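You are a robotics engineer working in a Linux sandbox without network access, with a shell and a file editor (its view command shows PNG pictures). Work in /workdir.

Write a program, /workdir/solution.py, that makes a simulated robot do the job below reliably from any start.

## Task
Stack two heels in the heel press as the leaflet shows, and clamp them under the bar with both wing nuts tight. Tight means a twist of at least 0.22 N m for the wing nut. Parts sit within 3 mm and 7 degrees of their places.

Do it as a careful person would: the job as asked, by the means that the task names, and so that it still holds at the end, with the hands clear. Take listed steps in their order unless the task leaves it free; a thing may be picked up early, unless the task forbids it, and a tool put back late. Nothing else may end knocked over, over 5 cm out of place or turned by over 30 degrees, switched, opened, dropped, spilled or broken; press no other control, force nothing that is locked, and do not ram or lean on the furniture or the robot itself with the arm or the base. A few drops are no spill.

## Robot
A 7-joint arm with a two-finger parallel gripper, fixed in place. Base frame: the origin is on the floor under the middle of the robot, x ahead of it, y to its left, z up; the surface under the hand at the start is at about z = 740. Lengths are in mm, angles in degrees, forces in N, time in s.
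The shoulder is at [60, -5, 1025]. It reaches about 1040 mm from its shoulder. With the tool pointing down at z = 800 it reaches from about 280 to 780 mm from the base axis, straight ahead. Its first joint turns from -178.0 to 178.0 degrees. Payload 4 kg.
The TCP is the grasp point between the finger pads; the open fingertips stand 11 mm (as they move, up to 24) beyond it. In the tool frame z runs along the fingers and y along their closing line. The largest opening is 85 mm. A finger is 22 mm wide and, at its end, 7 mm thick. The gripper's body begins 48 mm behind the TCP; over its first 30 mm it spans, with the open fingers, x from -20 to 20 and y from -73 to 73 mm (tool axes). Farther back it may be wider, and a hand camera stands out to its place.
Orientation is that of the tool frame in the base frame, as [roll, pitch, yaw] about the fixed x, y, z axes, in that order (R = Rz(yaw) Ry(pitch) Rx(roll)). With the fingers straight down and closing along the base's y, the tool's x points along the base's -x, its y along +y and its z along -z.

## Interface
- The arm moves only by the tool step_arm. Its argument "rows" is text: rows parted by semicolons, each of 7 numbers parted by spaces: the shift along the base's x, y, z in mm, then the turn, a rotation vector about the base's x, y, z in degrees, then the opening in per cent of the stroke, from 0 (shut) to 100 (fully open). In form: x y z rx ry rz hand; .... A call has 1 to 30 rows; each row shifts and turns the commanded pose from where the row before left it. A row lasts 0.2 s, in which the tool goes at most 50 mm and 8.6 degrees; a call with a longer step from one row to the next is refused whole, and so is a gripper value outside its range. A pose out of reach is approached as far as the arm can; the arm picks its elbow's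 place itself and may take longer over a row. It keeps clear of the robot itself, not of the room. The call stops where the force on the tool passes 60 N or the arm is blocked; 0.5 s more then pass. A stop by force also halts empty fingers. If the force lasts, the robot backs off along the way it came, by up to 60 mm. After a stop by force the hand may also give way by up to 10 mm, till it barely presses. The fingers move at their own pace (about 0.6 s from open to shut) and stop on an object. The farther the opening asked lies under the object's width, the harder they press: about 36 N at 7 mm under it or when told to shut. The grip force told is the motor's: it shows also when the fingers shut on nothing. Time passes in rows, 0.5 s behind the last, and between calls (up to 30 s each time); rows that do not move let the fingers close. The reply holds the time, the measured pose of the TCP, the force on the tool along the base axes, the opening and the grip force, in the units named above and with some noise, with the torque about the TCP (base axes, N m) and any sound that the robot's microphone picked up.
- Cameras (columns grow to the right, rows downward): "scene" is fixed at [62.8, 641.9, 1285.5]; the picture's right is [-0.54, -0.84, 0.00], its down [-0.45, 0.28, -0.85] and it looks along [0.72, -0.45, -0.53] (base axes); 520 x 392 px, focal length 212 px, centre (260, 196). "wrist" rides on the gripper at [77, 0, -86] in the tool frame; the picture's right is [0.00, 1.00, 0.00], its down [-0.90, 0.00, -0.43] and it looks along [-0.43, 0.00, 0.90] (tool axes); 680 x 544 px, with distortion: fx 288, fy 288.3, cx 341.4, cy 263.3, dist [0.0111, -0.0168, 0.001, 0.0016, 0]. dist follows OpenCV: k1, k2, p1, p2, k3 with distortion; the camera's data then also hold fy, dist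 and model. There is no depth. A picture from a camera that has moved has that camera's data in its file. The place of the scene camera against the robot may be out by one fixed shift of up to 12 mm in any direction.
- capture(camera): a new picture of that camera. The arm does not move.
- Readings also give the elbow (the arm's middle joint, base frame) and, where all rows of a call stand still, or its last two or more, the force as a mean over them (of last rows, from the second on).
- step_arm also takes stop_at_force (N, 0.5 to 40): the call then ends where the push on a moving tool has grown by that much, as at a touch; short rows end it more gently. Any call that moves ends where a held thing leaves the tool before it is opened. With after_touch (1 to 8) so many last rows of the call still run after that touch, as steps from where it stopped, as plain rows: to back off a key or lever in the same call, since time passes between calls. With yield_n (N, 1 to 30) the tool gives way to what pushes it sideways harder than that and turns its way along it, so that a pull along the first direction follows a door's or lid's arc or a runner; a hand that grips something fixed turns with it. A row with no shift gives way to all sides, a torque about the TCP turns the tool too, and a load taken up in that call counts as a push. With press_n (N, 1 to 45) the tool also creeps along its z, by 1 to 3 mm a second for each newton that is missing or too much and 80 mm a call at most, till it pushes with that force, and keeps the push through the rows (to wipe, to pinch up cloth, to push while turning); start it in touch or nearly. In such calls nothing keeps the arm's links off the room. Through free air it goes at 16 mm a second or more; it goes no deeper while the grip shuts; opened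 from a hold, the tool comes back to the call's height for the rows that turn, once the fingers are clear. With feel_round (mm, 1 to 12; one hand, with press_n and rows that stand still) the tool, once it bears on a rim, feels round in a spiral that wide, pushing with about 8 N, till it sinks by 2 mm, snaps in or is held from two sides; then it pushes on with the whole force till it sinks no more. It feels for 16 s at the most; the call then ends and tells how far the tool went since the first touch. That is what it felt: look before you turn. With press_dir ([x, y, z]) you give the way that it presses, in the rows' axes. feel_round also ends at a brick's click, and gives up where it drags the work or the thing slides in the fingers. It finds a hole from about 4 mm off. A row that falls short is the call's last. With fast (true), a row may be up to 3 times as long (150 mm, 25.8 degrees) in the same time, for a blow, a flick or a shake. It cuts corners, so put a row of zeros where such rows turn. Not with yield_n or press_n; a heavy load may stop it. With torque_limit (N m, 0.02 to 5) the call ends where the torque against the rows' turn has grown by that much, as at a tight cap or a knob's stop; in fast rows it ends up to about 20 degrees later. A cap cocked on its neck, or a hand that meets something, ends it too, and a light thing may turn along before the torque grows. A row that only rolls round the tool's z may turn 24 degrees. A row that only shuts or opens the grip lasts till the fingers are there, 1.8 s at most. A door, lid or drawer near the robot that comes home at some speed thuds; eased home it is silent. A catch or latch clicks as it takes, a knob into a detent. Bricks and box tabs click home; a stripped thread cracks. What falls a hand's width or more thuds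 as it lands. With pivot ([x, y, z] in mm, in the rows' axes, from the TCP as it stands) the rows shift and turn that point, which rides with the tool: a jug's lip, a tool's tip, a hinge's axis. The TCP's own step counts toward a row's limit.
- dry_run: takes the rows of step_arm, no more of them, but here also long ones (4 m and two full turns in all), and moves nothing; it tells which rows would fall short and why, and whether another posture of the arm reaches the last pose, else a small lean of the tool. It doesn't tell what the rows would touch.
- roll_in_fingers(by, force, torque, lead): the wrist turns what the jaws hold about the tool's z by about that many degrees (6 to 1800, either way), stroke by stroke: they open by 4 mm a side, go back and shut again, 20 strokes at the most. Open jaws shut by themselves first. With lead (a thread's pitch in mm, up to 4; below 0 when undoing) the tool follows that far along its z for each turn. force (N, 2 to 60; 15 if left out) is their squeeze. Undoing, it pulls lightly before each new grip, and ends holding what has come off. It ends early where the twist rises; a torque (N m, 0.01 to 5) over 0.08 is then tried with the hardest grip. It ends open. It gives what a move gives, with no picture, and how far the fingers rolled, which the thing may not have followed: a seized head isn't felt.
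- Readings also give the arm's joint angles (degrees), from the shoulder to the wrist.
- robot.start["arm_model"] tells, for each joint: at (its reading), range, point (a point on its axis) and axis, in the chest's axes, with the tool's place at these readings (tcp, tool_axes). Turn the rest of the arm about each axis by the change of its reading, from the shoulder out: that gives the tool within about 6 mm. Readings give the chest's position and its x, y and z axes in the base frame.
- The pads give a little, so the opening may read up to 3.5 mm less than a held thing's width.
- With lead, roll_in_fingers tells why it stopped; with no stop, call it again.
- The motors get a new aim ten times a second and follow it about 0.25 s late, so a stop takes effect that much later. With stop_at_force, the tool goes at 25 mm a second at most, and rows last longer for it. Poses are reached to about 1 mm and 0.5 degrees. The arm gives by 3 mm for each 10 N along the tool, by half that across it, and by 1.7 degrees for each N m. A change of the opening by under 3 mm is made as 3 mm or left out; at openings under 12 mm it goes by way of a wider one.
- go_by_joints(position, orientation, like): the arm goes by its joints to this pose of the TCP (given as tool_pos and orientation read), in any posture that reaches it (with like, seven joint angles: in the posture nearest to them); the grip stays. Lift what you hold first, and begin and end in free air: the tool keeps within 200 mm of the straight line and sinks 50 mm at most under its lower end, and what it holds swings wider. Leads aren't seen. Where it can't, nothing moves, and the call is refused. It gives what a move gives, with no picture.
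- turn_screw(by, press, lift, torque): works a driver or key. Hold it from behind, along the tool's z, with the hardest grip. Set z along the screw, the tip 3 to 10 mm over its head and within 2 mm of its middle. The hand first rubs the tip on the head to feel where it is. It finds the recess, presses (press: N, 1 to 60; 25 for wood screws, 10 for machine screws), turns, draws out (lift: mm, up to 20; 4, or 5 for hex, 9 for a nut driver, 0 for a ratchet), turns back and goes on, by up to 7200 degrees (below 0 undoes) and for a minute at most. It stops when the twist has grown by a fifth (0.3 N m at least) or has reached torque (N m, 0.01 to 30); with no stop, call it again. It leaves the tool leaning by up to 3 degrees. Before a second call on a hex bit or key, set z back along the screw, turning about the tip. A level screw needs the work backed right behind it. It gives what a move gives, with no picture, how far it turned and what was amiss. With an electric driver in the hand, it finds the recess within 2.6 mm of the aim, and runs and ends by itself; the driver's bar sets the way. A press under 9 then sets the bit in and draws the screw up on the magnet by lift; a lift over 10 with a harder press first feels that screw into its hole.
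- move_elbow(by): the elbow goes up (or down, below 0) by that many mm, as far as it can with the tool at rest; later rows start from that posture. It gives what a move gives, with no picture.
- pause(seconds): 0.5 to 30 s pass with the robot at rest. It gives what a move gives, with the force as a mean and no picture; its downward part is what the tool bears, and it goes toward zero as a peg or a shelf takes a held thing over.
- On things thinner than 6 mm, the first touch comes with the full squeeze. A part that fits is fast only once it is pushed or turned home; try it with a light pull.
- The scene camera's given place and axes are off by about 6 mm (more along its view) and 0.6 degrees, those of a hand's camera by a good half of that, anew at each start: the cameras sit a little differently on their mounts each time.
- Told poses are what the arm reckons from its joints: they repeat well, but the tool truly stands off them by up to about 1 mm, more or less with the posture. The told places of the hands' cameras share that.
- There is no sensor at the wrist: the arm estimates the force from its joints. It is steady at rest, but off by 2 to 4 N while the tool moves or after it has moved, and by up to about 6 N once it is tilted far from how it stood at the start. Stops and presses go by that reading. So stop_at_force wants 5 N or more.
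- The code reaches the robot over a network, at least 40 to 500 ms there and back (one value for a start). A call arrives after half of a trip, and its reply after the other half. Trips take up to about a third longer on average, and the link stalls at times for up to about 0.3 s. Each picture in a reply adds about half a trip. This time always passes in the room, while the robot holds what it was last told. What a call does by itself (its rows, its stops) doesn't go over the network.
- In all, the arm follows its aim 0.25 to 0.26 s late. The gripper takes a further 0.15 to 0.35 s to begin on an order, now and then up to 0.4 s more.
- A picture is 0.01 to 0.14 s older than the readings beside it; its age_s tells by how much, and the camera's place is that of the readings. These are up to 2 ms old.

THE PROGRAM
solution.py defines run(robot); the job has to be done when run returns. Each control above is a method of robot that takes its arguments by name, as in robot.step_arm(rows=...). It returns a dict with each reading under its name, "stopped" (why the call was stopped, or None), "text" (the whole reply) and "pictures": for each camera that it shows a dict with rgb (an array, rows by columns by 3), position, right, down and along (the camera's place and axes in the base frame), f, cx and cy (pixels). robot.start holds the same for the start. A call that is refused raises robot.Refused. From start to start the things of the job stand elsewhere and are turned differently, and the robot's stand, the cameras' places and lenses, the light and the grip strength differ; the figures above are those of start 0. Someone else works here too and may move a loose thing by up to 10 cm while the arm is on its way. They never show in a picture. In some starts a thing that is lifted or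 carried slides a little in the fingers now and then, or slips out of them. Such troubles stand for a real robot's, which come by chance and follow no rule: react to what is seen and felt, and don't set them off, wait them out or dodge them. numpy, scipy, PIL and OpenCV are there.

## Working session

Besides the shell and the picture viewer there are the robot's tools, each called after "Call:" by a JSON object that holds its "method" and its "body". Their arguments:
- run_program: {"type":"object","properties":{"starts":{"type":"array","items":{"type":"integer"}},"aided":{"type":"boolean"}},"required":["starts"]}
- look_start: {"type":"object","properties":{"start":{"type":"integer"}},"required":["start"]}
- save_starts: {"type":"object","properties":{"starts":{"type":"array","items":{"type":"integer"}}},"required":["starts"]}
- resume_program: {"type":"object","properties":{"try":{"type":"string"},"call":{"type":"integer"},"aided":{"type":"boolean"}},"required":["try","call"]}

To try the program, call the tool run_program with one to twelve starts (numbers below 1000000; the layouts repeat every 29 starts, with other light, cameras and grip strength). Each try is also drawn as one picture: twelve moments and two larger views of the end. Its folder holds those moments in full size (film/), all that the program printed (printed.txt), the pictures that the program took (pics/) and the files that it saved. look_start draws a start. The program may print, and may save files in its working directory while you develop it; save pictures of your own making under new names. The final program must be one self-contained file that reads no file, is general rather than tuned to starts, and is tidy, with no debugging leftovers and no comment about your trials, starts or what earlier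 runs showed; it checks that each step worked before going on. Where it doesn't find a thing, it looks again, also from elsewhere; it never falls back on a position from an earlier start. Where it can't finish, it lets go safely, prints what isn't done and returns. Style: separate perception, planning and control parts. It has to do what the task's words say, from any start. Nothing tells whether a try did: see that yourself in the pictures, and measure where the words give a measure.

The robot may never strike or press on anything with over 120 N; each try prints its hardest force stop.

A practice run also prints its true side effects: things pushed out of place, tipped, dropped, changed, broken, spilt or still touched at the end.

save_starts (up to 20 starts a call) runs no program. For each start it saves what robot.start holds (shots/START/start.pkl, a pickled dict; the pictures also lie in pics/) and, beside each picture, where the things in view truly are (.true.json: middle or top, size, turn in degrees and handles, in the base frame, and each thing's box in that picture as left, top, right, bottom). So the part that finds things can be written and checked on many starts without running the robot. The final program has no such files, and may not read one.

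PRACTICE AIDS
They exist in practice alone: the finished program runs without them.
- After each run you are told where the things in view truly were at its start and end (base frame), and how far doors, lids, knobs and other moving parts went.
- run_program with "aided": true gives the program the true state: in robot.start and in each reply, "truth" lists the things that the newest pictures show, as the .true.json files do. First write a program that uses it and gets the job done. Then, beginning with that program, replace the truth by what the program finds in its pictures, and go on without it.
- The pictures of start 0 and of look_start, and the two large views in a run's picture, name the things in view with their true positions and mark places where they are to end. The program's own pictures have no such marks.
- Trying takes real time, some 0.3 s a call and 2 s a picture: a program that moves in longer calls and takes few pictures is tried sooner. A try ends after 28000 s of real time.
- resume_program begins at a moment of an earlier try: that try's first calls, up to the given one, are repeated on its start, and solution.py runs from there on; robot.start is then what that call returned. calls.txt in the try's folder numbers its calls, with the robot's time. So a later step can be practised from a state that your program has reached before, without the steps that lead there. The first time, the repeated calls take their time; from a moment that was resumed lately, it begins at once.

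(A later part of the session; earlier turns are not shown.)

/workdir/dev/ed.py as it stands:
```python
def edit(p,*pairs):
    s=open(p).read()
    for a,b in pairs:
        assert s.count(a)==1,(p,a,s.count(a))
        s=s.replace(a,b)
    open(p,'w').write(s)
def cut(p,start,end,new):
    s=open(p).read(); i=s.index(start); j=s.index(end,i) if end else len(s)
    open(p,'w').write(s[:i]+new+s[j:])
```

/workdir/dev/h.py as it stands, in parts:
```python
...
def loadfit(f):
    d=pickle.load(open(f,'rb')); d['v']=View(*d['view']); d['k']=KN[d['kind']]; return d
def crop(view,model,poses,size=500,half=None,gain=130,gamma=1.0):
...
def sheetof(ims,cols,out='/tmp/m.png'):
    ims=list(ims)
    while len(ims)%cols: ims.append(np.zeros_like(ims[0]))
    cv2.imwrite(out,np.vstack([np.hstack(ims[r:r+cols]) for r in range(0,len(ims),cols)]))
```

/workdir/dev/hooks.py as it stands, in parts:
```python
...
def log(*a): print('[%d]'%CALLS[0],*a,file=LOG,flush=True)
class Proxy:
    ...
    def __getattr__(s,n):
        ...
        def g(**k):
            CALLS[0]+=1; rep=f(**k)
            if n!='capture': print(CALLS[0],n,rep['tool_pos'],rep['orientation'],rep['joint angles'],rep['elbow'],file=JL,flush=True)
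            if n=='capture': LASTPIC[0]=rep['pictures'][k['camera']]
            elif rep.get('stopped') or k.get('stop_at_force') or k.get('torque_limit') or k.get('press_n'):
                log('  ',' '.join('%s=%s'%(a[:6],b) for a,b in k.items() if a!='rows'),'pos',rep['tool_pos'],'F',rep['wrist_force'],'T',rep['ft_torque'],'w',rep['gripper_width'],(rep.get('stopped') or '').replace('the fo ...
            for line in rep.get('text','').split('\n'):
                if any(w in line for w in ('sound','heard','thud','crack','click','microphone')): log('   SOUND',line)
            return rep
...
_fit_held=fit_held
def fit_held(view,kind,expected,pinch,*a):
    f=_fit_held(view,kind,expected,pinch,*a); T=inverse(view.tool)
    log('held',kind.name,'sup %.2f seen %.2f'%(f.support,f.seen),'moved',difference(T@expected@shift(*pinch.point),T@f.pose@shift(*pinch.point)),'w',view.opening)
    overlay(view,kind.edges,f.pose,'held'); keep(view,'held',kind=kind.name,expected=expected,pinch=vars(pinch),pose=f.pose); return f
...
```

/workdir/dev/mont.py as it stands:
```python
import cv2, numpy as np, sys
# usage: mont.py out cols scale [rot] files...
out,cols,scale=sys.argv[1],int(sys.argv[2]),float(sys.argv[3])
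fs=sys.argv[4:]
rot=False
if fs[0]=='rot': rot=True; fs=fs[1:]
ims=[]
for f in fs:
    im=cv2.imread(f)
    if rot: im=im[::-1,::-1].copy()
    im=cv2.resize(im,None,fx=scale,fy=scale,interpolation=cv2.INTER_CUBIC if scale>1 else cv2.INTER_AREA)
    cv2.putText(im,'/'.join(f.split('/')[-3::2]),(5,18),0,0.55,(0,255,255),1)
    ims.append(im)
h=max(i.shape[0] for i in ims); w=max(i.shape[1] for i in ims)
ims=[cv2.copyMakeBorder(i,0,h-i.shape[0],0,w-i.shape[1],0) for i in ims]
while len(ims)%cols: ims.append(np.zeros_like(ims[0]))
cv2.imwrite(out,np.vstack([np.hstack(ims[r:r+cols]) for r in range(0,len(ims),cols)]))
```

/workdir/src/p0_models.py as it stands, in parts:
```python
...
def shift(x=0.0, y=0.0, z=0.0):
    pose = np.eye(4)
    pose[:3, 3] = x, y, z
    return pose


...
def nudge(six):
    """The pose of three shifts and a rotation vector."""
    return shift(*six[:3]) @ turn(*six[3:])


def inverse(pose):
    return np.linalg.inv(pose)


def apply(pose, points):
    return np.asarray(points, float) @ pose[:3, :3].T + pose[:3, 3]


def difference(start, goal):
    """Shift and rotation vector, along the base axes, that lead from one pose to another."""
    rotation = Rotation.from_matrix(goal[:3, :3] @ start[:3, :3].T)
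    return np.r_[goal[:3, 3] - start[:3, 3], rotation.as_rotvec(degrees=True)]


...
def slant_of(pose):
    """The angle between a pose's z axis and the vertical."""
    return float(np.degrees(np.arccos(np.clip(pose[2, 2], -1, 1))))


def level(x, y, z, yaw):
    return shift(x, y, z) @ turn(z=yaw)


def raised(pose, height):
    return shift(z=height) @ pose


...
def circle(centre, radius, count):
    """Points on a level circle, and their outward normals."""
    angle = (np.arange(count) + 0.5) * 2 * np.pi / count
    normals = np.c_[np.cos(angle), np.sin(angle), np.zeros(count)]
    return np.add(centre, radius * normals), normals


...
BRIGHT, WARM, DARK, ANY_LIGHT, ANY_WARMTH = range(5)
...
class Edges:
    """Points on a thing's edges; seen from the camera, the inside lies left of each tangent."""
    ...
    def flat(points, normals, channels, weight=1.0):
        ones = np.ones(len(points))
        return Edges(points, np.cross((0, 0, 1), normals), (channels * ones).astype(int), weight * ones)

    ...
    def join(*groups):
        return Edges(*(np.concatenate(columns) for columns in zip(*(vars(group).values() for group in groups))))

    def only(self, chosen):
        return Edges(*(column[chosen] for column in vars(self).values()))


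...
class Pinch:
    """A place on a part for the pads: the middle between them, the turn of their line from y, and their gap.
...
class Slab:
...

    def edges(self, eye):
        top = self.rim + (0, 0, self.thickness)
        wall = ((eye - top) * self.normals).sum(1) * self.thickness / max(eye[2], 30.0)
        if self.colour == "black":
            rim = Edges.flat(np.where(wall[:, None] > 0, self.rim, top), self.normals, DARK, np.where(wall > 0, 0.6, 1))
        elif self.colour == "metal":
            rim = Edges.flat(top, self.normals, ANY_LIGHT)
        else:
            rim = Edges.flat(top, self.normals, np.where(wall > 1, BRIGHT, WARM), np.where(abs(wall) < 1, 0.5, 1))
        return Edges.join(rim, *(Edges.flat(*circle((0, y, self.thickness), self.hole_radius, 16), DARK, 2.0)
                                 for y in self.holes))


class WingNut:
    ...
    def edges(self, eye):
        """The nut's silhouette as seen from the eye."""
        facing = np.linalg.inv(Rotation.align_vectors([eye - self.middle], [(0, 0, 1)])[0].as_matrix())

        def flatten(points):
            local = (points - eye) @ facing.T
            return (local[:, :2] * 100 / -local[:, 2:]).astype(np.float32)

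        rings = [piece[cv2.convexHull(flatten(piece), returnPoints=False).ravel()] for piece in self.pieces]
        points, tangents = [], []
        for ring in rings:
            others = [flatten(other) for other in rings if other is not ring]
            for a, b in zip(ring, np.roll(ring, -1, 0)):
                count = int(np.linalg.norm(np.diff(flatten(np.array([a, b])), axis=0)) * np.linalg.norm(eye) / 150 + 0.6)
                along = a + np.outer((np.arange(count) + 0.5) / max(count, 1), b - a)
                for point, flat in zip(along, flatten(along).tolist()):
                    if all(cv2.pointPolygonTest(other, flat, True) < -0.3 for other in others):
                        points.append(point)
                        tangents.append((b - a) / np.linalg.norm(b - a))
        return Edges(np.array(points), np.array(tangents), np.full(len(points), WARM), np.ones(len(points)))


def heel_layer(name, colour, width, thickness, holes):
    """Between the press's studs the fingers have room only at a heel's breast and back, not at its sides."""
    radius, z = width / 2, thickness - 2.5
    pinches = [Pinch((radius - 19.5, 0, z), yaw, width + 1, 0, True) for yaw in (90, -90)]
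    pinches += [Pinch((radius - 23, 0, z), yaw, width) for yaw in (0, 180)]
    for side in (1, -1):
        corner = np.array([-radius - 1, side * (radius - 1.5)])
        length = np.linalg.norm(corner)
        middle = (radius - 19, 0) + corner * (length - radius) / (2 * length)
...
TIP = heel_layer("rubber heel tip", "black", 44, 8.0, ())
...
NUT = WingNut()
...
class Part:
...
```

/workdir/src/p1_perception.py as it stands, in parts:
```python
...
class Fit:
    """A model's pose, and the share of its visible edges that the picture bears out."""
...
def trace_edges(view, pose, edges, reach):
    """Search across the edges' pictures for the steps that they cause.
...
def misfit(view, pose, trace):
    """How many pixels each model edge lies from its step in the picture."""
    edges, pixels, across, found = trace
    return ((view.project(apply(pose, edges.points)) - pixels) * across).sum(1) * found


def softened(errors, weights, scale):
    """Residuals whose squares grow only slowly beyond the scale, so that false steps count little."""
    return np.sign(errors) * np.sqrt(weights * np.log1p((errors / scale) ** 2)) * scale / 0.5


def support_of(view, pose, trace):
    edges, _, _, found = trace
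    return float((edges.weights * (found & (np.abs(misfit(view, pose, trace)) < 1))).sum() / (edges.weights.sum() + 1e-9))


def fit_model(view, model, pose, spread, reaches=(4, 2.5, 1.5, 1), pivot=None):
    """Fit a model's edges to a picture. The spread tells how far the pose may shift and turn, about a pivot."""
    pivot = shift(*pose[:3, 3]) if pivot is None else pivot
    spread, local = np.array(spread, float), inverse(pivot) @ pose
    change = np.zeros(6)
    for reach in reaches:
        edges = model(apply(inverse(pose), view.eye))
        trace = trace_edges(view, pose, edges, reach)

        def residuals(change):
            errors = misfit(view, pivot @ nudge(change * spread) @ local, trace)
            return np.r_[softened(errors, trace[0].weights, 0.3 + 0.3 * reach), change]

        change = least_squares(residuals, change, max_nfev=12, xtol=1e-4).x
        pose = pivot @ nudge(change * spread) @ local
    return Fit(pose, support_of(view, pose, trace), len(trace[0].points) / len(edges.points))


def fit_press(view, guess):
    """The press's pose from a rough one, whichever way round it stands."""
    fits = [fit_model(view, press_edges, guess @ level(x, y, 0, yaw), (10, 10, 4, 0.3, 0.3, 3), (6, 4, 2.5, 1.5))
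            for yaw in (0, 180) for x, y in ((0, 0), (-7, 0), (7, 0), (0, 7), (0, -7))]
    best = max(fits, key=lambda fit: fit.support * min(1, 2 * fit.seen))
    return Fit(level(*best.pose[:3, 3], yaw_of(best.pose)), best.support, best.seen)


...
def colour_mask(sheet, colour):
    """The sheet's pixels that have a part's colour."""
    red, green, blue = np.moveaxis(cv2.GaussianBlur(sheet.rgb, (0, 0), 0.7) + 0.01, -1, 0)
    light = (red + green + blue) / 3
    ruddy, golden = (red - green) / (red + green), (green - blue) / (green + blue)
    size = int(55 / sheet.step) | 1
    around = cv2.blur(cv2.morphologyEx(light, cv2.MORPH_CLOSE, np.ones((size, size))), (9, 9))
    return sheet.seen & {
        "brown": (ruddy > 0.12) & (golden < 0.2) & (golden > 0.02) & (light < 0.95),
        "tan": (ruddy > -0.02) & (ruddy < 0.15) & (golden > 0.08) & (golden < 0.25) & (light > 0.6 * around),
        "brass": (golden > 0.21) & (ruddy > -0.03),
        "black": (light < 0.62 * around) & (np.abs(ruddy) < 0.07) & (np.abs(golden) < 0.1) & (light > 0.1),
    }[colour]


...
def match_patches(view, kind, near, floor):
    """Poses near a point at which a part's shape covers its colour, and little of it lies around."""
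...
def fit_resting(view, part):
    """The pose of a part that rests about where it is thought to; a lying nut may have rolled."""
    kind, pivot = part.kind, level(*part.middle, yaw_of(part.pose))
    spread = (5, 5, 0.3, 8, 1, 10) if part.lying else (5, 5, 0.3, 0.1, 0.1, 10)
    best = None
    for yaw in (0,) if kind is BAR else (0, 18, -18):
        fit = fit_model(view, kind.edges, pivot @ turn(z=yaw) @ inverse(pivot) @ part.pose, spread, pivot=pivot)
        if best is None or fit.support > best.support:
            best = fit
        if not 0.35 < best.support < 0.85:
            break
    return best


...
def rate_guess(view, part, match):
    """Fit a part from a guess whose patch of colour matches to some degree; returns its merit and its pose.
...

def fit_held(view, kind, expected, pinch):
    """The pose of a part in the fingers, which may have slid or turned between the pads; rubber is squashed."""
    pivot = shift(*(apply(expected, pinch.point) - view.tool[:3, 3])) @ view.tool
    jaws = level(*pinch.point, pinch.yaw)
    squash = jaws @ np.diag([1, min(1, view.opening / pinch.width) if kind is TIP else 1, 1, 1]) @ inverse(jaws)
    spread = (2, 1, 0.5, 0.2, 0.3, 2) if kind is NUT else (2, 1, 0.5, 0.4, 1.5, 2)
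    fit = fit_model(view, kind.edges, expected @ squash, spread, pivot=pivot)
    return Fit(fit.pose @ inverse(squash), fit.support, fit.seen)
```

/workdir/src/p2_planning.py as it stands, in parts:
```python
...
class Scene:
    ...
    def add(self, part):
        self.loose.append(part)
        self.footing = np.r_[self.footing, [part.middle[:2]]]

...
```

Call:
{"method": "run_program", "body": {"starts": [2,3,4,5]}}

```text
start 2: the program ran to its end; ended at 678 s after 315 calls; force stops 0; side effects: none; picture: runs/025_start2/film.png
truly, at the start (base frame, mm): largest heel lift middle [316.0, 514.0, 744.0], turned -70.0 degrees; large heel lift middle [547.0, 168.0, 744.0], turned 21.0 degrees; medium heel lift middle [283.0, 621.0, 744.0], turned 11.0 degrees; small heel lift middle [480.0, 96.0, 744.0], turned -176.0 degrees; rubber heel tip middle [194.0, 486.0, 744.0], turned -90.0 degrees; largest heel lift middle [725.0, 166.0, 744.0], turned -22.0 degrees; large heel lift middle [211.0, 718.0, 744.0], turned 162.0 degrees; medium heel lift middle [334.0, 262.0, 744.0], turned 169.0 degrees; small heel lift middle [67.0, 545.0, 744.0], turned 10.0 degrees; rubber heel tip middle [686.0, 53.0, 744.0], turned 142.0 degrees; press bar middle [355.0, 337.0, 746.0], turned -45.0 degrees; wing nut middle [567.0, 347.0, 748.0], turned 143.0 degrees; wing nut middle [501.0, 464.0, 748.0], turned -150.0 degrees; marking pen middle [-104.0, 688.0, 821.0], turned 135.0 degrees
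truly, at the end (base frame, mm): largest heel lift middle [418.0, 412.0, 760.0], turned -45.0 degrees; large heel lift middle [417.0, 410.0, 769.0], turned -45.0 degrees; medium heel lift middle [415.0, 409.0, 778.0], turned -45.0 degrees; small heel lift middle [478.0, 343.0, 787.0], turned -45.0 degrees; rubber heel tip middle [412.0, 407.0, 796.0], turned -44.0 degrees; largest heel lift middle [483.0, 346.0, 760.0], turned -45.0 degrees; large heel lift middle [482.0, 346.0, 769.0], turned -45.0 degrees; medium heel lift middle [480.0, 344.0, 778.0], turned -45.0 degrees; small heel lift middle [413.0, 407.0, 787.0], turned -45.0 degrees; rubber heel tip middle [478.0, 342.0, 796.0], turned -46.0 degrees; press bar middle [445.0, 375.0, 806.0], turned 135.0 degrees; wing nut middle [564.0, 185.0, 748.0], turned 122.0 degrees; wing nut middle [481.0, 440.0, 747.0], turned -45.0 degrees; heel leaflet middle [665.0, 494.0, 873.0], turned -44.0 degrees
Trouble: the fingers did not shut on the wing nut as they should.
Trouble: the fingers did not shut on the wing nut as they should.
Trouble: the fingers did not shut on the wing nut as they should.
Trouble: the fingers did not shut on the wing nut as they should.
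Trouble: the arm did not get through (stopped in row 6: the held thing left the tool; the commanded pose is now the measured one).
Trouble: the wing nut is not where it was seen.
Not done: fit the wing nut on the left; fit the wing nut on the right; tighten the wing nuts.

start 3: the program ran to its end; ended at 1095 s after 452 calls; force stops 0; side effects: none; picture: runs/025_start3/film.png
truly, at the start (base frame, mm): largest heel lift middle [498.0, 337.0, 744.0], turned 72.0 degrees; large heel lift middle [435.0, -140.0, 744.0], turned -24.0 degrees; medium heel lift middle [621.0, 250.0, 744.0], turned 141.0 degrees; small heel lift middle [514.0, -373.0, 744.0], turned 42.0 degrees; rubber heel tip middle [488.0, 231.0, 744.0], turned 141.0 degrees; largest heel lift middle [603.0, -337.0, 744.0], turned -119.0 degrees; large heel lift middle [532.0, 155.0, 744.0], turned 2.0 degrees; medium heel lift middle [436.0, -398.0, 744.0], turned 81.0 degrees; small heel lift middle [427.0, -62.0, 744.0], turned -102.0 degrees; rubber heel tip middle [582.0, -451.0, 744.0], turned 157.0 degrees; press bar middle [670.0, -101.0, 746.0], turned 90.0 degrees; wing nut middle [608.0, 168.0, 748.0], turned -139.0 degrees; wing nut middle [460.0, 7.0, 748.0], turned -14.0 degrees
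truly, at the end (base frame, mm): largest heel lift middle [587.0, -97.0, 760.0], turned -90.0 degrees; large heel lift middle [585.0, -4.0, 769.0], turned -90.0 degrees; medium heel lift middle [582.0, -3.0, 778.0], turned -90.0 degrees; small heel lift middle [580.0, -96.0, 787.0], turned -90.0 degrees; rubber heel tip middle [579.0, -96.0, 795.0], turned -90.0 degrees; largest heel lift middle [587.0, -4.0, 760.0], turned -90.0 degrees; large heel lift middle [585.0, -96.0, 769.0], turned -90.0 degrees; medium heel lift middle [582.0, -96.0, 778.0], turned -90.0 degrees; small heel lift middle [581.0, -4.0, 787.0], turned -90.0 degrees; rubber heel tip middle [579.0, -4.0, 795.0], turned -90.0 degrees; press bar middle [579.0, -50.0, 805.0], turned 90.0 degrees; wing nut middle [580.0, 58.0, 822.0], turned 174.0 degrees; wing nut middle [580.0, -158.0, 822.0], turned -177.0 degrees; heel leaflet middle [836.0, -115.0, 873.0], turned -85.0 degrees
Trouble: the fingers met something beside the largest heel lift.
Trouble: the arm did not get through (stopped in row 9: the held thing left the tool; the commanded pose is now the measured one).
Trouble: the arm did not get through (stopped in row 8: the held thing left the tool; the commanded pose is now the measured one).
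Both heels are stacked and clamped, and both wing nuts are tight.

start 4: the program ran to its end; ended at 1118 s after 434 calls; force stops 0; side effects: none; picture: runs/025_start4/film.png
truly, at the start (base frame, mm): largest heel lift middle [719.0, 361.0, 744.0], turned 20.0 degrees; large heel lift middle [362.0, -269.0, 744.0], turned -6.0 degrees; medium heel lift middle [622.0, 511.0, 744.0], turned -144.0 degrees; small heel lift middle [513.0, -85.0, 744.0], turned 111.0 degrees; rubber heel tip middle [408.0, 364.0, 744.0], turned -2.0 degrees; largest heel lift middle [481.0, -187.0, 744.0], turned -54.0 degrees; large heel lift middle [452.0, 525.0, 744.0], turned -73.0 degrees; medium heel lift middle [402.0, -71.0, 744.0], turned 180.0 degrees; small heel lift middle [511.0, 348.0, 744.0], turned 115.0 degrees; rubber heel tip middle [604.0, -196.0, 744.0], turned 112.0 degrees; press bar middle [382.0, 160.0, 746.0], turned -87.0 degrees; wing nut middle [640.0, 288.0, 748.0], turned -5.0 degrees; wing nut middle [603.0, 155.0, 748.0], turned 144.0 degrees; marking pen middle [363.0, 710.0, 821.0], turned 90.0 degrees
truly, at the end (base frame, mm): largest heel lift middle [536.0, 53.0, 760.0], turned -90.0 degrees; large heel lift middle [535.0, 54.0, 769.0], turned -90.0 degrees; medium heel lift middle [532.0, 146.0, 778.0], turned -90.0 degrees; small heel lift middle [531.0, 146.0, 787.0], turned -90.0 degrees; rubber heel tip middle [529.0, 53.0, 795.0], turned -90.0 degrees; largest heel lift middle [536.0, 145.0, 760.0], turned -90.0 degrees; large heel lift middle [534.0, 146.0, 769.0], turned -90.0 degrees; medium heel lift middle [533.0, 54.0, 778.0], turned -90.0 degrees; small heel lift middle [530.0, 53.0, 787.0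], turned -89.0 degrees; rubber heel tip middle [529.0, 146.0, 795.0], turned -90.0 degrees; press bar middle [529.0, 99.0, 805.0], turned -90.0 degrees; wing nut middle [530.0, 208.0, 822.0], turned -170.0 degrees; wing nut middle [530.0, -8.0, 822.0], turned 179.0 degrees; heel leaflet middle [796.0, -8.0, 873.0], turned -77.0 degrees
Trouble: the arm did not get through (stopped in row 9: the held thing left the tool; the commanded pose is now the measured one).
Trouble: the fingers did not shut on the wing nut as they should.
Both heels are stacked and clamped, and both wing nuts are tight.

start 5: the program ran to its end; ended at 1135 s after 437 calls; force stops 0; side effects: none; picture: runs/025_start5/film.png
truly, at the start (base frame, mm): largest heel lift middle [509.0, 99.0, 744.0], turned -74.0 degrees; large heel lift middle [718.0, -68.0, 744.0], turned -176.0 degrees; medium heel lift middle [655.0, 342.0, 744.0], turned 151.0 degrees; small heel lift middle [520.0, -126.0, 744.0], turned -95.0 degrees; rubber heel tip middle [467.0, 216.0, 744.0], turned -176.0 degrees; largest heel lift middle [684.0, -281.0, 744.0], turned -112.0 degrees; large heel lift middle [687.0, 185.0, 744.0], turned -175.0 degrees; medium heel lift middle [735.0, -371.0, 744.0], turned -105.0 degrees; small heel lift middle [796.0, 216.0, 744.0], turned 83.0 degrees; rubber heel tip middle [555.0, -255.0, 744.0], turned 101.0 degrees; press bar middle [430.0, 1.0, 746.0], turned -94.0 degrees; wing nut middle [748.0, 26.0, 748.0], turned 83.0 degrees; wing nut middle [526.0, -55.0, 748.0], turned -42.0 degrees
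truly, at the end (base frame, mm): largest heel lift middle [637.0, -47.0, 760.0], turned -90.0 degrees; large heel lift middle [635.0, -46.0, 769.0], turned -90.0 degrees; medium heel lift middle [633.0, 47.0, 778.0], turned -90.0 degrees; small heel lift middle [631.0, 45.0, 787.0], turned -90.0 degrees; rubber heel tip middle [467.0, 216.0, 744.0], turned -176.0 degrees; largest heel lift middle [637.0, 45.0, 760.0], turned -90.0 degrees; large heel lift middle [635.0, 47.0, 769.0], turned -90.0 degrees; medium heel lift middle [633.0, -45.0, 778.0], turned -90.0 degrees; small heel lift middle [590.0, -54.0, 774.0], turned -88.0 degrees; rubber heel tip middle [555.0, -255.0, 744.0], turned 101.0 degrees; press bar middle [430.0, 1.0, 746.0], turned -94.0 degrees; wing nut middle [748.0, 26.0, 748.0], turned 83.0 degrees; wing nut middle [526.0, -55.0, 748.0], turned -42.0 degrees; heel leaflet middle [891.0, -58.0, 873.0], turned -85.0 degrees
Trouble: the small heel lift was not made out in the fingers.
Trouble: no small heel lift was found.
Trouble: no small heel lift was found.
Trouble: no small heel lift was found.
Trouble: no small heel lift was found.
Trouble: no small heel lift was found.
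Trouble: no small heel lift was found.
Trouble: no small heel lift was found.
Trouble: no small heel lift was found.
Trouble: no small heel lift was found.
Trouble: no small heel lift was found.
Trouble: no small heel lift was found.
Trouble: no small heel lift was found.
Not done: fit the small heel lift on the right; fit the rubber heel tip on the left; fit the rubber heel tip on the right; fit the press bar; fit the wing nut on the left; fit the wing nut on the right; tighten the wing nuts.
```

```bash
cd /workdir; cat > dev/lg.sh <<'EOF'
#!/bin/bash
# lg.sh run from to
awk -v a=$2 -v b=$3 '{n=substr($1,2)+0; if(n>=a&&n<=b)print}' /workdir/runs/$1/log.txt | sed 's/ heel lift//; s/ T \[[^]]*\]//; s/ joints.*//; s/  */ /g; s/\[ /[/g; s/the fingers did not shut/NOSHUT/' | cut -c1-150
EOF
chmod +x dev/lg.sh; dev/lg.sh 025_start5 130 200 | head -32; echo; dev/lg.sh 025_start2 190 320
```

```text
[133] held small sup 0.93 seen 0.95 moved [-1.05 0.05 0.7 -0.35 -0.18 -0.72] w 46.8
[135] stop_a=10 pos [631.0, 45.3, 805.7] F [-2.3, 1.6, 0.9] w 46.8 stopped in row 13: touch
[138] stacked small sup 1.00 seen 1.00 moved [0.09 -0.85 -0.16 -0.02 0.01 0.17]
[138] === advance small 1 clock 280.7 real 247
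[141] rest aim small moved [-0.16 -0.33 0.37 0. -0.02 0.03]
[141] take small [796.97 216.6 744.88] slant 0 tilt 35 pinch 180 46 open 60.0
[144] stop_a=8 pos [795.5, 217.1, 765.1] F [-3.9, 0.8, -0.3] w 60.0 
[149] stop_a=6 pos [586.6, 220.6, 765.3] F [-4.0, -1.3, -1.0] w 46.1 stopped in row 18: touch
[151] set down [588.08 220.48 744.88] slant 0
[151] === advance small 1 clock 310.2 real 269
[154] rest aim small moved [0.63 -0.02 -0.32 0.02 -0.01 0.03]
[154] take small [588.71 220.47 744.56] slant 0 tilt 0 pinch -90 47 open 61.0
[157] stop_a=8 pos [588.3, 220.9, 762.6] F [-1.4, -0.4, -0.1] w 59.5 
[161] held small sup 0.68 seen 0.89 moved [2.45 0.08 1.97 -0.16 3.03 -0.82] w 45.6
[163] stop_a=10 pos [632.1, -43.7, 825.5] F [-1.2, 0.5, -1.6] w 37.7 stopped in row 5: touch
[166] held small sup 0.18 seen 0.74 moved [-0.4 1.29 -0.28 -0.04 -3.2 0.4 ] w 38.4
[166] TROUBLE in advance the small was not made out in the fingers
[166] RECOVER 38.4 38 True
[167] search [[632. -45. 865.]] missing ['small']
[175] rest check_parts wing nut GONE [748.56 27.43 748.33]
[177] rest check_parts wing nut GONE [528.15 -54.74 748.41]
[185] rest check_parts wing nut GONE [750.51 26.85 748.38]
[189] parts rubber[558, -255] press[432, 0] rubber[468, 216] wing[750, 27]
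[189] === advance small 1 clock 404.0 real 354
[189] TROUBLE in advance no small was found
[189] RECOVER 46.3 46.4 False
[190] search [[498. 1. 1080.]] missing ['small', 'wing nut']
[198] rest check_parts wing nut GONE [748.52 27.09 748.33]
[200] rest check_parts wing nut GONE [528.52 -55.09 748.38]

[191] held press bar sup 0.95 seen 0.44 moved [1.35 -0.89 0.39 0.19 -1.35 0.4 ] w 27.9
[193] stop_a=10 pos [454.0, 366.1, 825.0] F [0.8, 0.1, -0.7] w 27.9 stopped in row 16: touch
[196] stacked press bar sup 0.90 seen 0.80 moved [-0.42 0.27 -1.13 0.04 0.03 0.35]
[196] === advance wing nut 0 clock 399.4 real 377
[199] rest aim wing nut moved [0.03 -0.07 0.24 0.89 7.55 -0.6 ]
[199] take wing nut [567.41 346.28 749.22] slant 93 tilt 15 pinch 0 42.0 open 56.0
[202] stop_a=8 pos [572.2, 353.2, 765.3] F [0.2, 0.3, 0.9] w 56.4 
[207] stop_a=6 pos [565.0, 176.9, 765.3] F [-0.8, -0.6, 1.8] w 41.5 stopped in row 18: touch
[209] set down [557.21 174.04 749.23] slant 93
[209] === advance wing nut 0 clock 429.8 real 400
[211] rest aim wing nut moved [-0.9 2.05 -0.62 -26.45 -13.63 3.87]
[211] take wing nut [556.32 176.09 748.62] slant 90 tilt -20 pinch 0 42.0 open 56.0
[214] stop_a=8 pos [564.4, 179.0, 765.8] F [0.6, -0.4, 0.1] w 56.4 
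[215] pos [566.0, 179.8, 769.9] F [-0.1, -0.1, 0.8] w 33.2 stopped in row 1: the held thing left the tool
[215] TROUBLE in take NOSHUT on the wing nut as they should
[215] TROUBLE in advance NOSHUT on the wing nut as they should
[215] RECOVER 33.2 33.0 False
[217] search [[566. 180. 770.]] missing []
[219] parts wing[502, 463] wing[559, 177]
[219] === advance wing nut 0 clock 449.5 real 416
[222] rest aim wing nut moved [0.6 1.11 -1.07 -44.09 15.19 7.6 ]
[222] === advance wing nut 0 clock 456.5 real 421
[225] rest aim wing nut moved [-0.31 0.11 -0.07 -2.98 -0.77 -2.36]
[225] take wing nut [501.38 462.99 748.83] slant 91 tilt 25 pinch -90 20.0 open 34.0
[228] stop_a=8 pos [499.1, 460.8, 767.5] F [0.0, -0.3, 1.8] w 34.1 
[229] pos [499.7, 460.4, 769.8] F [-0.3, -0.4, 1.1] w 11.2 stopped in row 1: the held thing left the tool
[229] TROUBLE in take NOSHUT on the wing nut as they should
[229] TROUBLE in advance NOSHUT on the wing nut as they should
[229] RECOVER 11.2 11.0 False
[231] search [[500. 460. 770.]] missing []
[233] parts wing[500, 465] wing[562, 177]
[233] === advance wing nut 0 clock 480.2 real 440
[236] rest aim wing nut moved [-2.33 0.38 -1.08 -8.85 36.02 -13.54]
[236] === advance wing nut 0 clock 488.1 real 446
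[239] rest aim wing nut moved [-0.21 0.17 -0.09 -0.35 -1.91 -0. ]
[239] take wing nut [499.48 465.08 748.85] slant 91 tilt 25 pinch -90 20.0 open 34.0
[242] stop_a=8 pos [496.9, 462.3, 767.6] F [0.8, -0.2, 1.6] w 33.5 
[243] TROUBLE in take NOSHUT on the wing nut as they should
[243] TROUBLE in advance NOSHUT on the wing nut as they should
[243] RECOVER 11.5 11.0 False
[245] search [[497. 463. 769.]] missing []
[247] parts wing[498, 467] wing[562, 177]
[247] === advance wing nut 0 clock 511.6 real 464
[250] rest aim wing nut moved [-2.05 0.54 -1.1 -8.68 36. -14.73]
[250] === advance wing nut 0 clock 519.0 real 469
[253] rest aim wing nut moved [-0.14 -0.02 -0.11 0.2 -2.06 -0.11]
[253] take wing nut [497.57 467.1 748.85] slant 91 tilt 25 pinch -90 20.0 open 34.0
[256] stop_a=8 pos [495.2, 464.4, 767.3] F [0.2, 0.3, 0.1] w 34.1 
[257] TROUBLE in take NOSHUT on the wing nut as they should
[257] TROUBLE in advance NOSHUT on the wing nut as they should
[257] RECOVER 11.2 11.0 False
[259] search [[496. 464. 770.]] missing []
[261] parts wing[496, 469] wing[562, 177]
[261] === advance wing nut 0 clock 541.5 real 485
[264] rest aim wing nut moved [-2.59 0.64 -1.1 -7.59 39.18 -16. ]
[264] === advance wing nut 0 clock 549.0 real 490
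[267] rest aim wing nut moved [-0.07 0.22 -0.1 0.05 -1.6 0.06]
[267] take wing nut [496.17 468.98 748.85] slant 91 tilt 25 pinch -90 20.0 open 34.0
[270] stop_a=8 pos [493.9, 466.5, 767.9] F [0.2, 0.4, 0.6] w 34.4 
[271] pos [493.7, 466.3, 767.8] F [-0.2, -0.7, 1.4] w 17.7 stopped in row 1: the held thing left the tool
[272] pos [493.2, 466.4, 838.5] F [0.1, 0.1, -0.3] w 16.1 stopped in row 6: the held thing left the tool
[272] TROUBLE in take the arm did not get through (stopped in row 6: the held thing left the tool; the commanded pose is now the measured one)
[272] TROUBLE in advance the arm did not get through (stopped in row 6: the held thing left the tool; the commanded pose is now the measured one)
[272] RECOVER 16.1 11.0 True
[276] stop_a=6 pos [245.8, 481.8, 766.6] F [0.3, 0.1, -0.1] w 11.2 stopped in row 19: touch
[278] set down [246.12 485.41 747.64] slant 91
[278] search [[493. 466. 838.]] missing []
[280] rest check_parts wing nut GONE [246.12 485.41 747.64]
[280] parts wing[562, 177] wing[483, 441]
[280] === advance wing nut 0 clock 588.0 real 515
[283] rest aim wing nut moved [-2.4 0.25 -1.07 -9.01 36.07 -13.82]
[283] === advance wing nut 0 clock 596.2 real 520
[285] rest aim wing nut moved [0.1 0.43 0.93 18.19 -20.82 -5.84]
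[285] take wing nut [559.79 177.87 748.84] slant 98 tilt 0 pinch 0 42.0 open 56.0
[288] stop_a=8 pos [563.7, 179.6, 763.6] F [0.1, 1.5, -0.1] w 56.4 
[293] stop_a=6 pos [560.5, 171.6, 763.6] F [1.0, 0.4, 1.6] w 41.5 stopped in row 19: touch
[295] set down [557.03 174.27 748.76] slant 99
[295] === advance wing nut 0 clock 624.3 real 540
[297] rest aim wing nut GONE [557.03 174.27 748.76]
[297] TROUBLE in advance the wing nut is not where it was seen
[297] RECOVER 56.4 56.0 False
[298] search [[608. 131. 865.]] missing ['wing nut']
[300] parts wing[483, 439] wing[557, 174]
[300] === advance wing nut 0 clock 633.5 real 553
[303] rest aim wing nut moved [0.8 -0.69 0.2 10.4 10.86 2.05]
[303] take wing nut [557.79 173.39 749.13] slant 105 tilt -10 pinch 0 42.0 open 56.0
[306] stop_a=8 pos [562.4, 170.3, 765.2] F [-1.2, 0.4, 0.6] w 56.4 
[311] stop_a=6 pos [548.7, 164.4, 764.8] F [-1.1, -0.6, -0.2] w 41.5 stopped in row 18: touch
[313] set down [557.14 174.65 754.2 ] slant 35
```

```bash
cd /workdir; python3 dev/mont.py /tmp/m.png 4 1 runs/025_start5/ov/{133,161,166}_held.png runs/025_start5/ov/17[57]_rest.png runs/025_start2/ov/{211,222,297}_rest.png; ls runs/025_start5/pics | head -70 | tail -30 | tr '\n' ' '; dev/lg.sh 025_start3 0 500 | grep -B4 -A6 -E "TROUBLE in advance" | grep -v "TROUBLE in take"; dev/lg.sh 025_start4 0 500 | grep -B5 -A6 -E "TROUBLE in advance"| grep -v "TROUBLE in take"
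```

```text
086_wrist.json 086_wrist.png 090_wrist.json 090_wrist.png 098_wrist.json 098_wrist.png 104_wrist.json 104_wrist.png 107_wrist.json 107_wrist.png 115_wrist.json 115_wrist.png 121_wrist.json 121_wrist.png 124_wrist.json 124_wrist.png 140_wrist.json 140_wrist.png 148_wrist.json 148_wrist.png 153_wrist.json 153_wrist.png 156_wrist.json 156_wrist.png 163_wrist.json 163_wrist.png 169_wrist.json 169_wrist.png 172_wrist.json 172_wrist.png [40] rest aim largest moved [0.26 0.59 -0.12 0.02 -0. 0.3 ]
[40] take largest [497.94 336.55 744.14] slant 0 tilt 10 pinch -90 59 open 73.0
[43] stop_a=8 pos [498.0, 336.2, 765.0] F [0.3, 0.7, 5.6] w 73.9 
[43] TROUBLE in advance the fingers met something beside the largest
[43] RECOVER 73.9 73.0 False
[45] search [[498. 336. 765.]] missing []
[47] rest check_parts largest GONE [497.94 336.55 744.14]
[47] parts large[435, -141] small[427, -62] small[515, -374] large[533, 154] rubber[488, 231] medium[622, 249] press[671, -102] medium[437, -399] rubb
[47] === advance largest 1 clock 117.8 real 110
[50] rest aim largest moved [-0.35 -0.56 -0.41 0.06 -0.01 0.12]
--
[154] take rubber heel tip [487.84 230.61 743.6 ] slant 0 tilt 0 pinch 90 45 open 59.0
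[157] stop_a=8 pos [487.8, 230.5, 763.0] F [0.0, 1.4, 0.2] w 59.9 
[159] pos [487.2, 230.5, 864.7] F [0.0, -0.3, -1.6] w 33.6 stopped in row 9: the held thing left the tool
[159] TROUBLE in advance the arm did not get through (stopped in row 9: the held thing left the tool; the commanded pose is now the measured one)
[159] RECOVER 33.6 36 True
[160] search [[487. 230. 865.]] missing ['rubber heel tip']
[162] parts press[671, -102] rubber[583, -451] wing[460, 7] wing[609, 167] rubber[488, 230]
[162] === advance rubber heel tip 0 clock 352.4 real 319
[165] rest aim rubber heel tip moved [-0.57 -0.59 -0.07 0. -0. 0.18]
[165] take rubber heel tip [582.37 -451.2 743.84] slant 0 tilt 10 pinch 90 45 open 59.0
--
[211] take wing nut [460.37 7.67 748.11] slant 88 tilt -20 pinch 0 42.0 open 56.0
[214] stop_a=8 pos [458.8, -1.1, 765.4] F [1.6, 0.6, 0.0] w 56.3 
[216] pos [458.3, -0.5, 864.5] F [-0.6, 0.5, -2.3] w 32.8 stopped in row 8: the held thing left the tool
[216] TROUBLE in advance the arm did not get through (stopped in row 8: the held thing left the tool; the commanded pose is now the measured one)
[216] RECOVER 32.8 33.0 True
[217] search [[458. -0. 864.]] missing ['wing nut']
[219] parts wing[609, 167] wing[448, -19]
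[219] === advance wing nut 0 clock 464.3 real 447
[222] rest aim wing nut moved [0.08 -0.7 -0.47 2.4 -2.8 1.09]
[222] take wing nut [608.7 166.67 748.02] slant 90 tilt -30 pinch 0 42.0 open 56.0
[208] held wing nut sup 0.81 seen 0.84 moved [-0.46 -0.42 1.06 0.11 -0.06 -0.79] w 41.5
[210] stop_a=6 pos [530.1, 207.4, 845.8] F [-0.9, 0.1, 1.1] w 41.5 stopped in row 17: touch
[212] torque=0.45 pos [530.2, 208.1, 845.0] F [-1.1, 3.0, 4.7] w 41.5 
[215] === advance wing nut 1 clock 488.9 real 453
[217] pos [573.8, 174.5, 864.1] F [-1.0, 1.1, 1.1] w 25.2 stopped in row 9: the held thing left the tool
[217] TROUBLE in advance the arm did not get through (stopped in row 9: the held thing left the tool; the commanded pose is now the measured one)
[217] RECOVER 25.2 25.0 False
[218] search [[574. 174. 864.]] missing []
[220] parts wing[604, 154]
[220] === advance wing nut 1 clock 499.4 real 462
[223] rest aim wing nut moved [-0.35 -0.13 -0.21 -3.89 -2.77 0.06]
[223] take wing nut [603.54 154.1 748.41] slant 91 tilt 0 pinch 90 20.0 open 25.0
--
[233] === advance wing nut 1 clock 534.7 real 490
[236] rest aim wing nut moved [-1.76 -2.8 -0.23 15.45 -9.37 -8.4 ]
[236] take wing nut [465.26 316.43 748.28] slant 89 tilt -20 pinch 0 42.0 open 56.0
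[239] stop_a=8 pos [472.7, 311.7, 765.7] F [-1.3, 0.3, -0.1] w 56.8 
[240] TROUBLE in advance NOSHUT on the wing nut as they should
[240] RECOVER 33.1 33.0 False
[242] search [[474. 312. 769.]] missing []
[244] parts wing[462, 315]
[244] === advance wing nut 1 clock 559.3 real 505
[247] rest aim wing nut moved [-0.27 -0.06 -0.23 -1.1 -1.49 -5.19]
[247] take wing nut [461.73 315.23 748.34] slant 89 tilt -10 pinch 0 42.0 open 56.0
```

View /tmp/m.png

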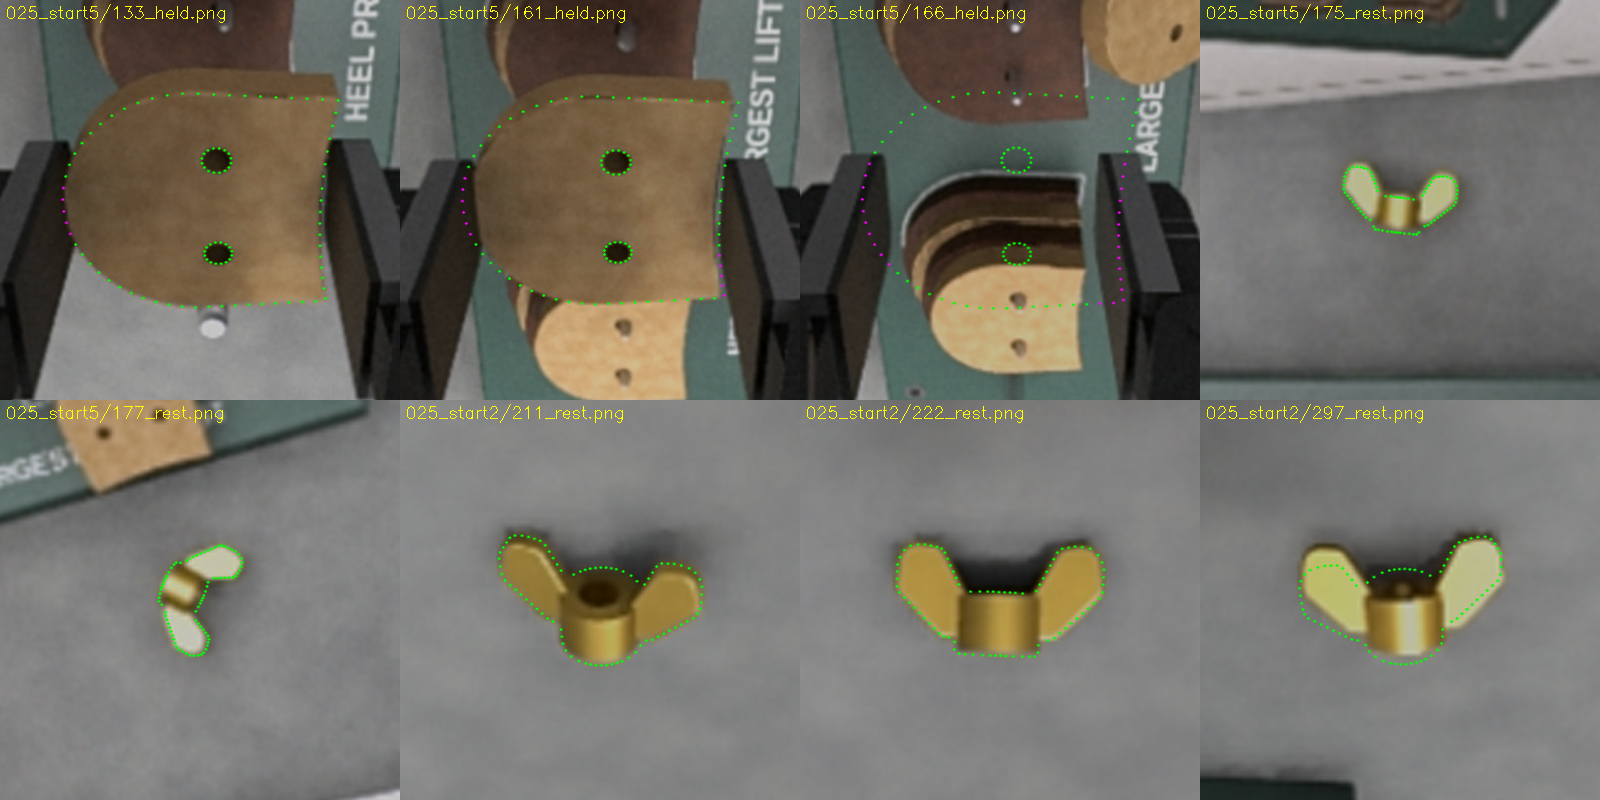

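```bash
cd /workdir
cat > /tmp/a.py <<'EOF'
exec(open('/workdir/dev/h.py').read())
def wide(d):
    view,kind,expected,pinch=d['v'],d['k'],d['expected'],Pinch(**d['pinch'])
    pivot = shift(*(apply(expected, pinch.point) - view.tool[:3, 3])) @ view.tool
    out=[]
    for z in (0,3,6):
        f=fit_model(view,kind.edges,raised(expected,-z),(3,1,2,1,4,3),pivot=raised(pivot,-z))
        T=inverse(view.tool); out.append('%.2f %s'%(f.support,difference(T@expected@shift(*pinch.point),T@f.pose@shift(*pinch.point)).round(1)))
    return out
for f in ['025_start5/fits/161_held','025_start5/fits/133_held']: print(*wide(loadfit('/workdir/runs/'+f+'.pkl')),sep='\n')
EOF
python3 /tmp/a.py; grep -h "held" runs/025_start*/log.txt | grep sup | awk '{for(i=1;i<=NF;i++) if($i=="sup" && $(i+1)<0.83) print}' | cut -c1-110; dev/lg.sh 025_start3 300 460 | grep -E "turn|SOUND|Trouble" | awk '{printf "%s ",$0} END{print ""}' | sed 's/turn//g; s/False/-/g'; grep -h SOUND runs/025*/log.txt | head
```

```text
0.85 [-1.9  0.1  7.6  0.5 -1.  -0.5]
0.85 [-2.1  0.1  7.9  0.5 -1.3 -0.6]
0.86 [-2.2  0.1  8.   0.5 -1.5 -0.6]
0.94 [-1.2  0.1  0.9 -0.5 -0.3 -0.7]
0.93 [-1.3  0.1  1.  -0.5 -0.4 -0.7]
0.93 [-1.3  0.1  1.1 -0.5 -0.5 -0.7]
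[46] held largest heel lift sup 0.82 seen 0.94 moved [-0.66 -0.39  0.1  -0.1  -1.09  0.12] w 59.2
[100] held medium heel lift sup 0.80 seen 0.94 moved [-0.5   0.13 -0.08  0.03 -0.21  0.24] w 50.7
[172] held rubber heel tip sup 0.73 seen 0.90 moved [-0.17  0.2   0.47 -0.    1.01  0.47] w 43.1
[188] held rubber heel tip sup 0.69 seen 0.90 moved [-0.1  -0.26 -0.61 -0.18 -2.84 -0.01] w 43.1
[203] held press bar sup 0.78 seen 0.51 moved [ 0.13 -0.39  0.94  0.2  -0.16  0.17] w 28.0
[47] held largest heel lift sup 0.71 seen 0.94 moved [-0.66 -0.34  0.22  0.14 -0.24  0.15] w 59.2
[90] held medium heel lift sup 0.70 seen 0.95 moved [-0.18 -0.11  0.6  -0.1  -0.4  -0.34] w 50.8
[165] held rubber heel tip sup 0.71 seen 0.90 moved [-0.88 -0.5  -0.13 -0.17 -0.7  -0.54] w 42.9
[208] held wing nut sup 0.81 seen 0.84 moved [-0.46 -0.42  1.06  0.11 -0.06 -0.79] w 41.5
[32] held largest heel lift sup 0.81 seen 0.95 moved [-0.46  0.22 -0.31  0.39  0.27 -0.15] w 58.8
[91] held medium heel lift sup 0.80 seen 0.93 moved [-1.45  0.44 -0.17 -0.04 -0.6   0.04] w 50.9
[161] held small heel lift sup 0.68 seen 0.89 moved [ 2.45  0.08  1.97 -0.16  3.03 -0.82] w 45.6
[166] held small heel lift sup 0.18 seen 0.74 moved [-0.4   1.29 -0.28 -0.04 -3.2   0.4 ] w 38.4
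[303]  1 (180, 7.5) z 812.85 - [307]  1 (180, 7.5) z 812.22 - [315]  0 (180, 7.5) z 815.97 - [319]  0 (180, 7.5) z 815.35 - [323]  0 (180, 7.5) z 814.72 - [327]  0 (180, 7.5) z 814.10 - [331]  0 (180, 7.5) z 813.47 - [335]  0 (180, 7.5) z 812.85 - [339]  0 (180, 7.5) z 812.22 - [343]  0 (90, 3.0) z 811.94 - [351]  1 (90, 3.0) z 811.94 - [359]  0 (90, 3.0) z 811.67 - [367]  1 (90, 3.0) z 811.67 - [376]  0 (90, 3.0) z 811.39 - [384]  1 (90, 3.0) z 811.39 - [392]  0 (90, 3.0) z 811.11 - [400]  1 (90, 3.0) z 811.11 - [409]  0 (90, 3.0) z 810.83 - [417]  1 (90, 3.0) z 810.84 - [425]  0 (90, 3.0) z 810.73 True [433]  1 (90, 3.0) z 810.83 True [441]  0 (90, 3.0) z 810.72 True [449]  1 (90, 3.0) z 810.82 True 
```

```bash
cd /workdir; python3 - <<'EOF'
exec(open('dev/ed.py').read())
M='src/p0_models.py'
edit(M,('''        return Edges(np.array(points), np.array(tangents), np.full(len(points), WARM), np.ones(len(points)))
''','''        return Edges(np.array(points), np.array(tangents), np.full(len(points), WARM), np.ones(len(points)))

    def edges(self, eye):
        """The silhouette, and the rim and the bore of that end of the hub which faces the eye."""
        centre = np.array([0, 0, self.LENGTH * (eye[2] > 0)])
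        toward = (eye - centre) / np.linalg.norm(eye - centre)
        rim, normals = circle(centre, self.RADIUS, 36)
        inner = (normals @ toward > 0.25) & (np.abs(rim[:, 0]) > 3) & (abs(toward[2]) > 0.15)
        bore = Edges.flat(*circle(centre, 4.0, 16), ANY_LIGHT).only(slice(16 * (abs(toward[2]) > 0.6)))
        return Edges.join(self.silhouette(eye), Edges.flat(rim, normals, ANY_LIGHT).only(inner), bore)
'''),
('''    def edges(self, eye):
        """The nut's silhouette as seen from the eye."""
''','''    def silhouette(self, eye):
'''))
P='src/p1_perception.py'
cut(P,'def fit_model(','def fit_press(','''def fit_model(views, model, pose, spread, reaches=(4, 2.5, 1.5, 1), pivot=None):
    """Fit a model's edges to some pictures. The spread tells how far the pose may shift and turn, about a pivot."""
    pivot = shift(*pose[:3, 3]) if pivot is None else pivot
    spread, local = np.array(spread, float), inverse(pivot) @ pose
    change = np.zeros(6)
    for reach in reaches:
        models = [model(apply(inverse(pose), view.eye)) for view in views]
        traces = [trace_edges(view, pose, edges, reach) for view, edges in zip(views, models)]

        def residuals(change):
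            trial = pivot @ nudge(change * spread) @ local
            return np.concatenate([softened(misfit(view, trial, trace), trace[0].weights, 0.3 + 0.3 * reach)
                                   for view, trace in zip(views, traces)] + [change])

        change = least_squares(residuals, change, max_nfev=12, xtol=1e-4).x
        pose = pivot @ nudge(change * spread) @ local
    weights = np.concatenate([trace[0].weights for trace in traces])
    borne = np.concatenate([trace[3] & (np.abs(misfit(view, pose, trace)) < 1) for view, trace in zip(views, traces)])
    return Fit(pose, float(weights @ borne / (weights.sum() + 1e-9)), len(weights) / sum(len(each.points) for each in models))


''')
cut(P,'def support_of(','def fit_model(','')
s=open(P).read().replace('fit_model(view, ','fit_model([view], '); open(P,'w').write(s)
edit(P,('''        "brass": (golden > 0.21) & (ruddy > -0.03),''','''        "brass": (golden > 0.21) & (ruddy > -0.03) | (golden > 0.06) & (np.abs(ruddy) < 0.04) & (light > 1.15),'''),
("(5, 5, 0.3, 8, 1, 10) if part.lying","(5, 5, 0.6, 8, 3, 10) if part.lying"))
cut(P,'def fit_held(',None,'''def fit_held(view, kind, expected, pinch):
    """The pose of a part in the fingers. Rubber is squashed; if the part has slid, a freer fit is borne out better."""
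    pivot = shift(*(apply(expected, pinch.point) - view.tool[:3, 3])) @ view.tool
    jaws = level(*pinch.point, pinch.yaw)
    squash = jaws @ np.diag([1, min(1, view.opening / pinch.width) if kind is TIP else 1, 1, 1]) @ inverse(jaws)
    firm = (2, 1, 0.5, 0.2, 0.3, 2) if kind is NUT else (2, 1, 0.5, 0.4, 1.5, 2)
    best = fit_model([view], kind.edges, expected @ squash, firm, pivot=pivot)
    for slide in (0, -5):
        fit = fit_model([view], kind.edges, raised(expected @ squash, slide), (4, 1, 3, 1, 6, 3), pivot=raised(pivot, slide))
        if fit.support > best.support + 0.07:
            best = fit
    return Fit(best.pose @ inverse(squash), best.support, best.seen)
''')
edit('dev/hooks.py',("rep['elbow'],file","rep['elbow'],rep['gripper_width'],rep['clock'],file"))
EOF
cat > /tmp/a.py <<'EOF'
exec(open('/workdir/dev/h.py').read())
ims=[]
for f in sorted(glob.glob('/workdir/runs/025_start[245]/fits/*rest.pkl')+glob.glob('/workdir/runs/021_start1/fits/*rest.pkl')):
    d=loadfit(f); v=d['v']
    if d['k'] is NUT:
        p=Part(NUT,d['expected'])
        G=[(m,Part(NUT,pose)) for m,pose in match_patches(v,NUT,p.middle,740) if np.linalg.norm(apply(pose,NUT.middle)-p.middle)<20]
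        R=[rate_guess(v,g,m) for m,g in G]
        if not R: print(f[-25:-9],'none'); continue
        m,b=max(R,key=lambda r:r[0]); roll=np.degrees(np.arcsin(b.pose[2,1]))
        alt=max([r[0] for r in R if abs(slant_of(r[1].pose)-slant_of(b.pose))>15],default=0)
        ims.append((f,m,alt,slant_of(b.pose),roll,crop(v,NUT.edges,[b.pose],size=200,gain=130,gamma=0.7)))
print(len(ims))
seen=set(); out=[]
for f,m,alt,s,r,im in ims:
    key=(f[-25:-18],round(m,1),round(s/4),round(r/5))
    if key in seen: continue
    seen.add(key); cv2.putText(im,f[-19]+':'+f[-12:-9]+' %.2f/%.2f'%(m,alt),(3,14),0,0.5,(0,0,255)); cv2.putText(im,'%.0f %.0f'%(s,r),(3,194),0,0.5,(0,0,255)); out.append(im)
print(len(out)); sheetof(out[:48],8)
EOF
python3 /tmp/a.py
```

```text
_start2/fits/280 none
_start5/fits/269 none
_start5/fits/336 none
_start5/fits/380 none
_start5/fits/424 none
73
46
```

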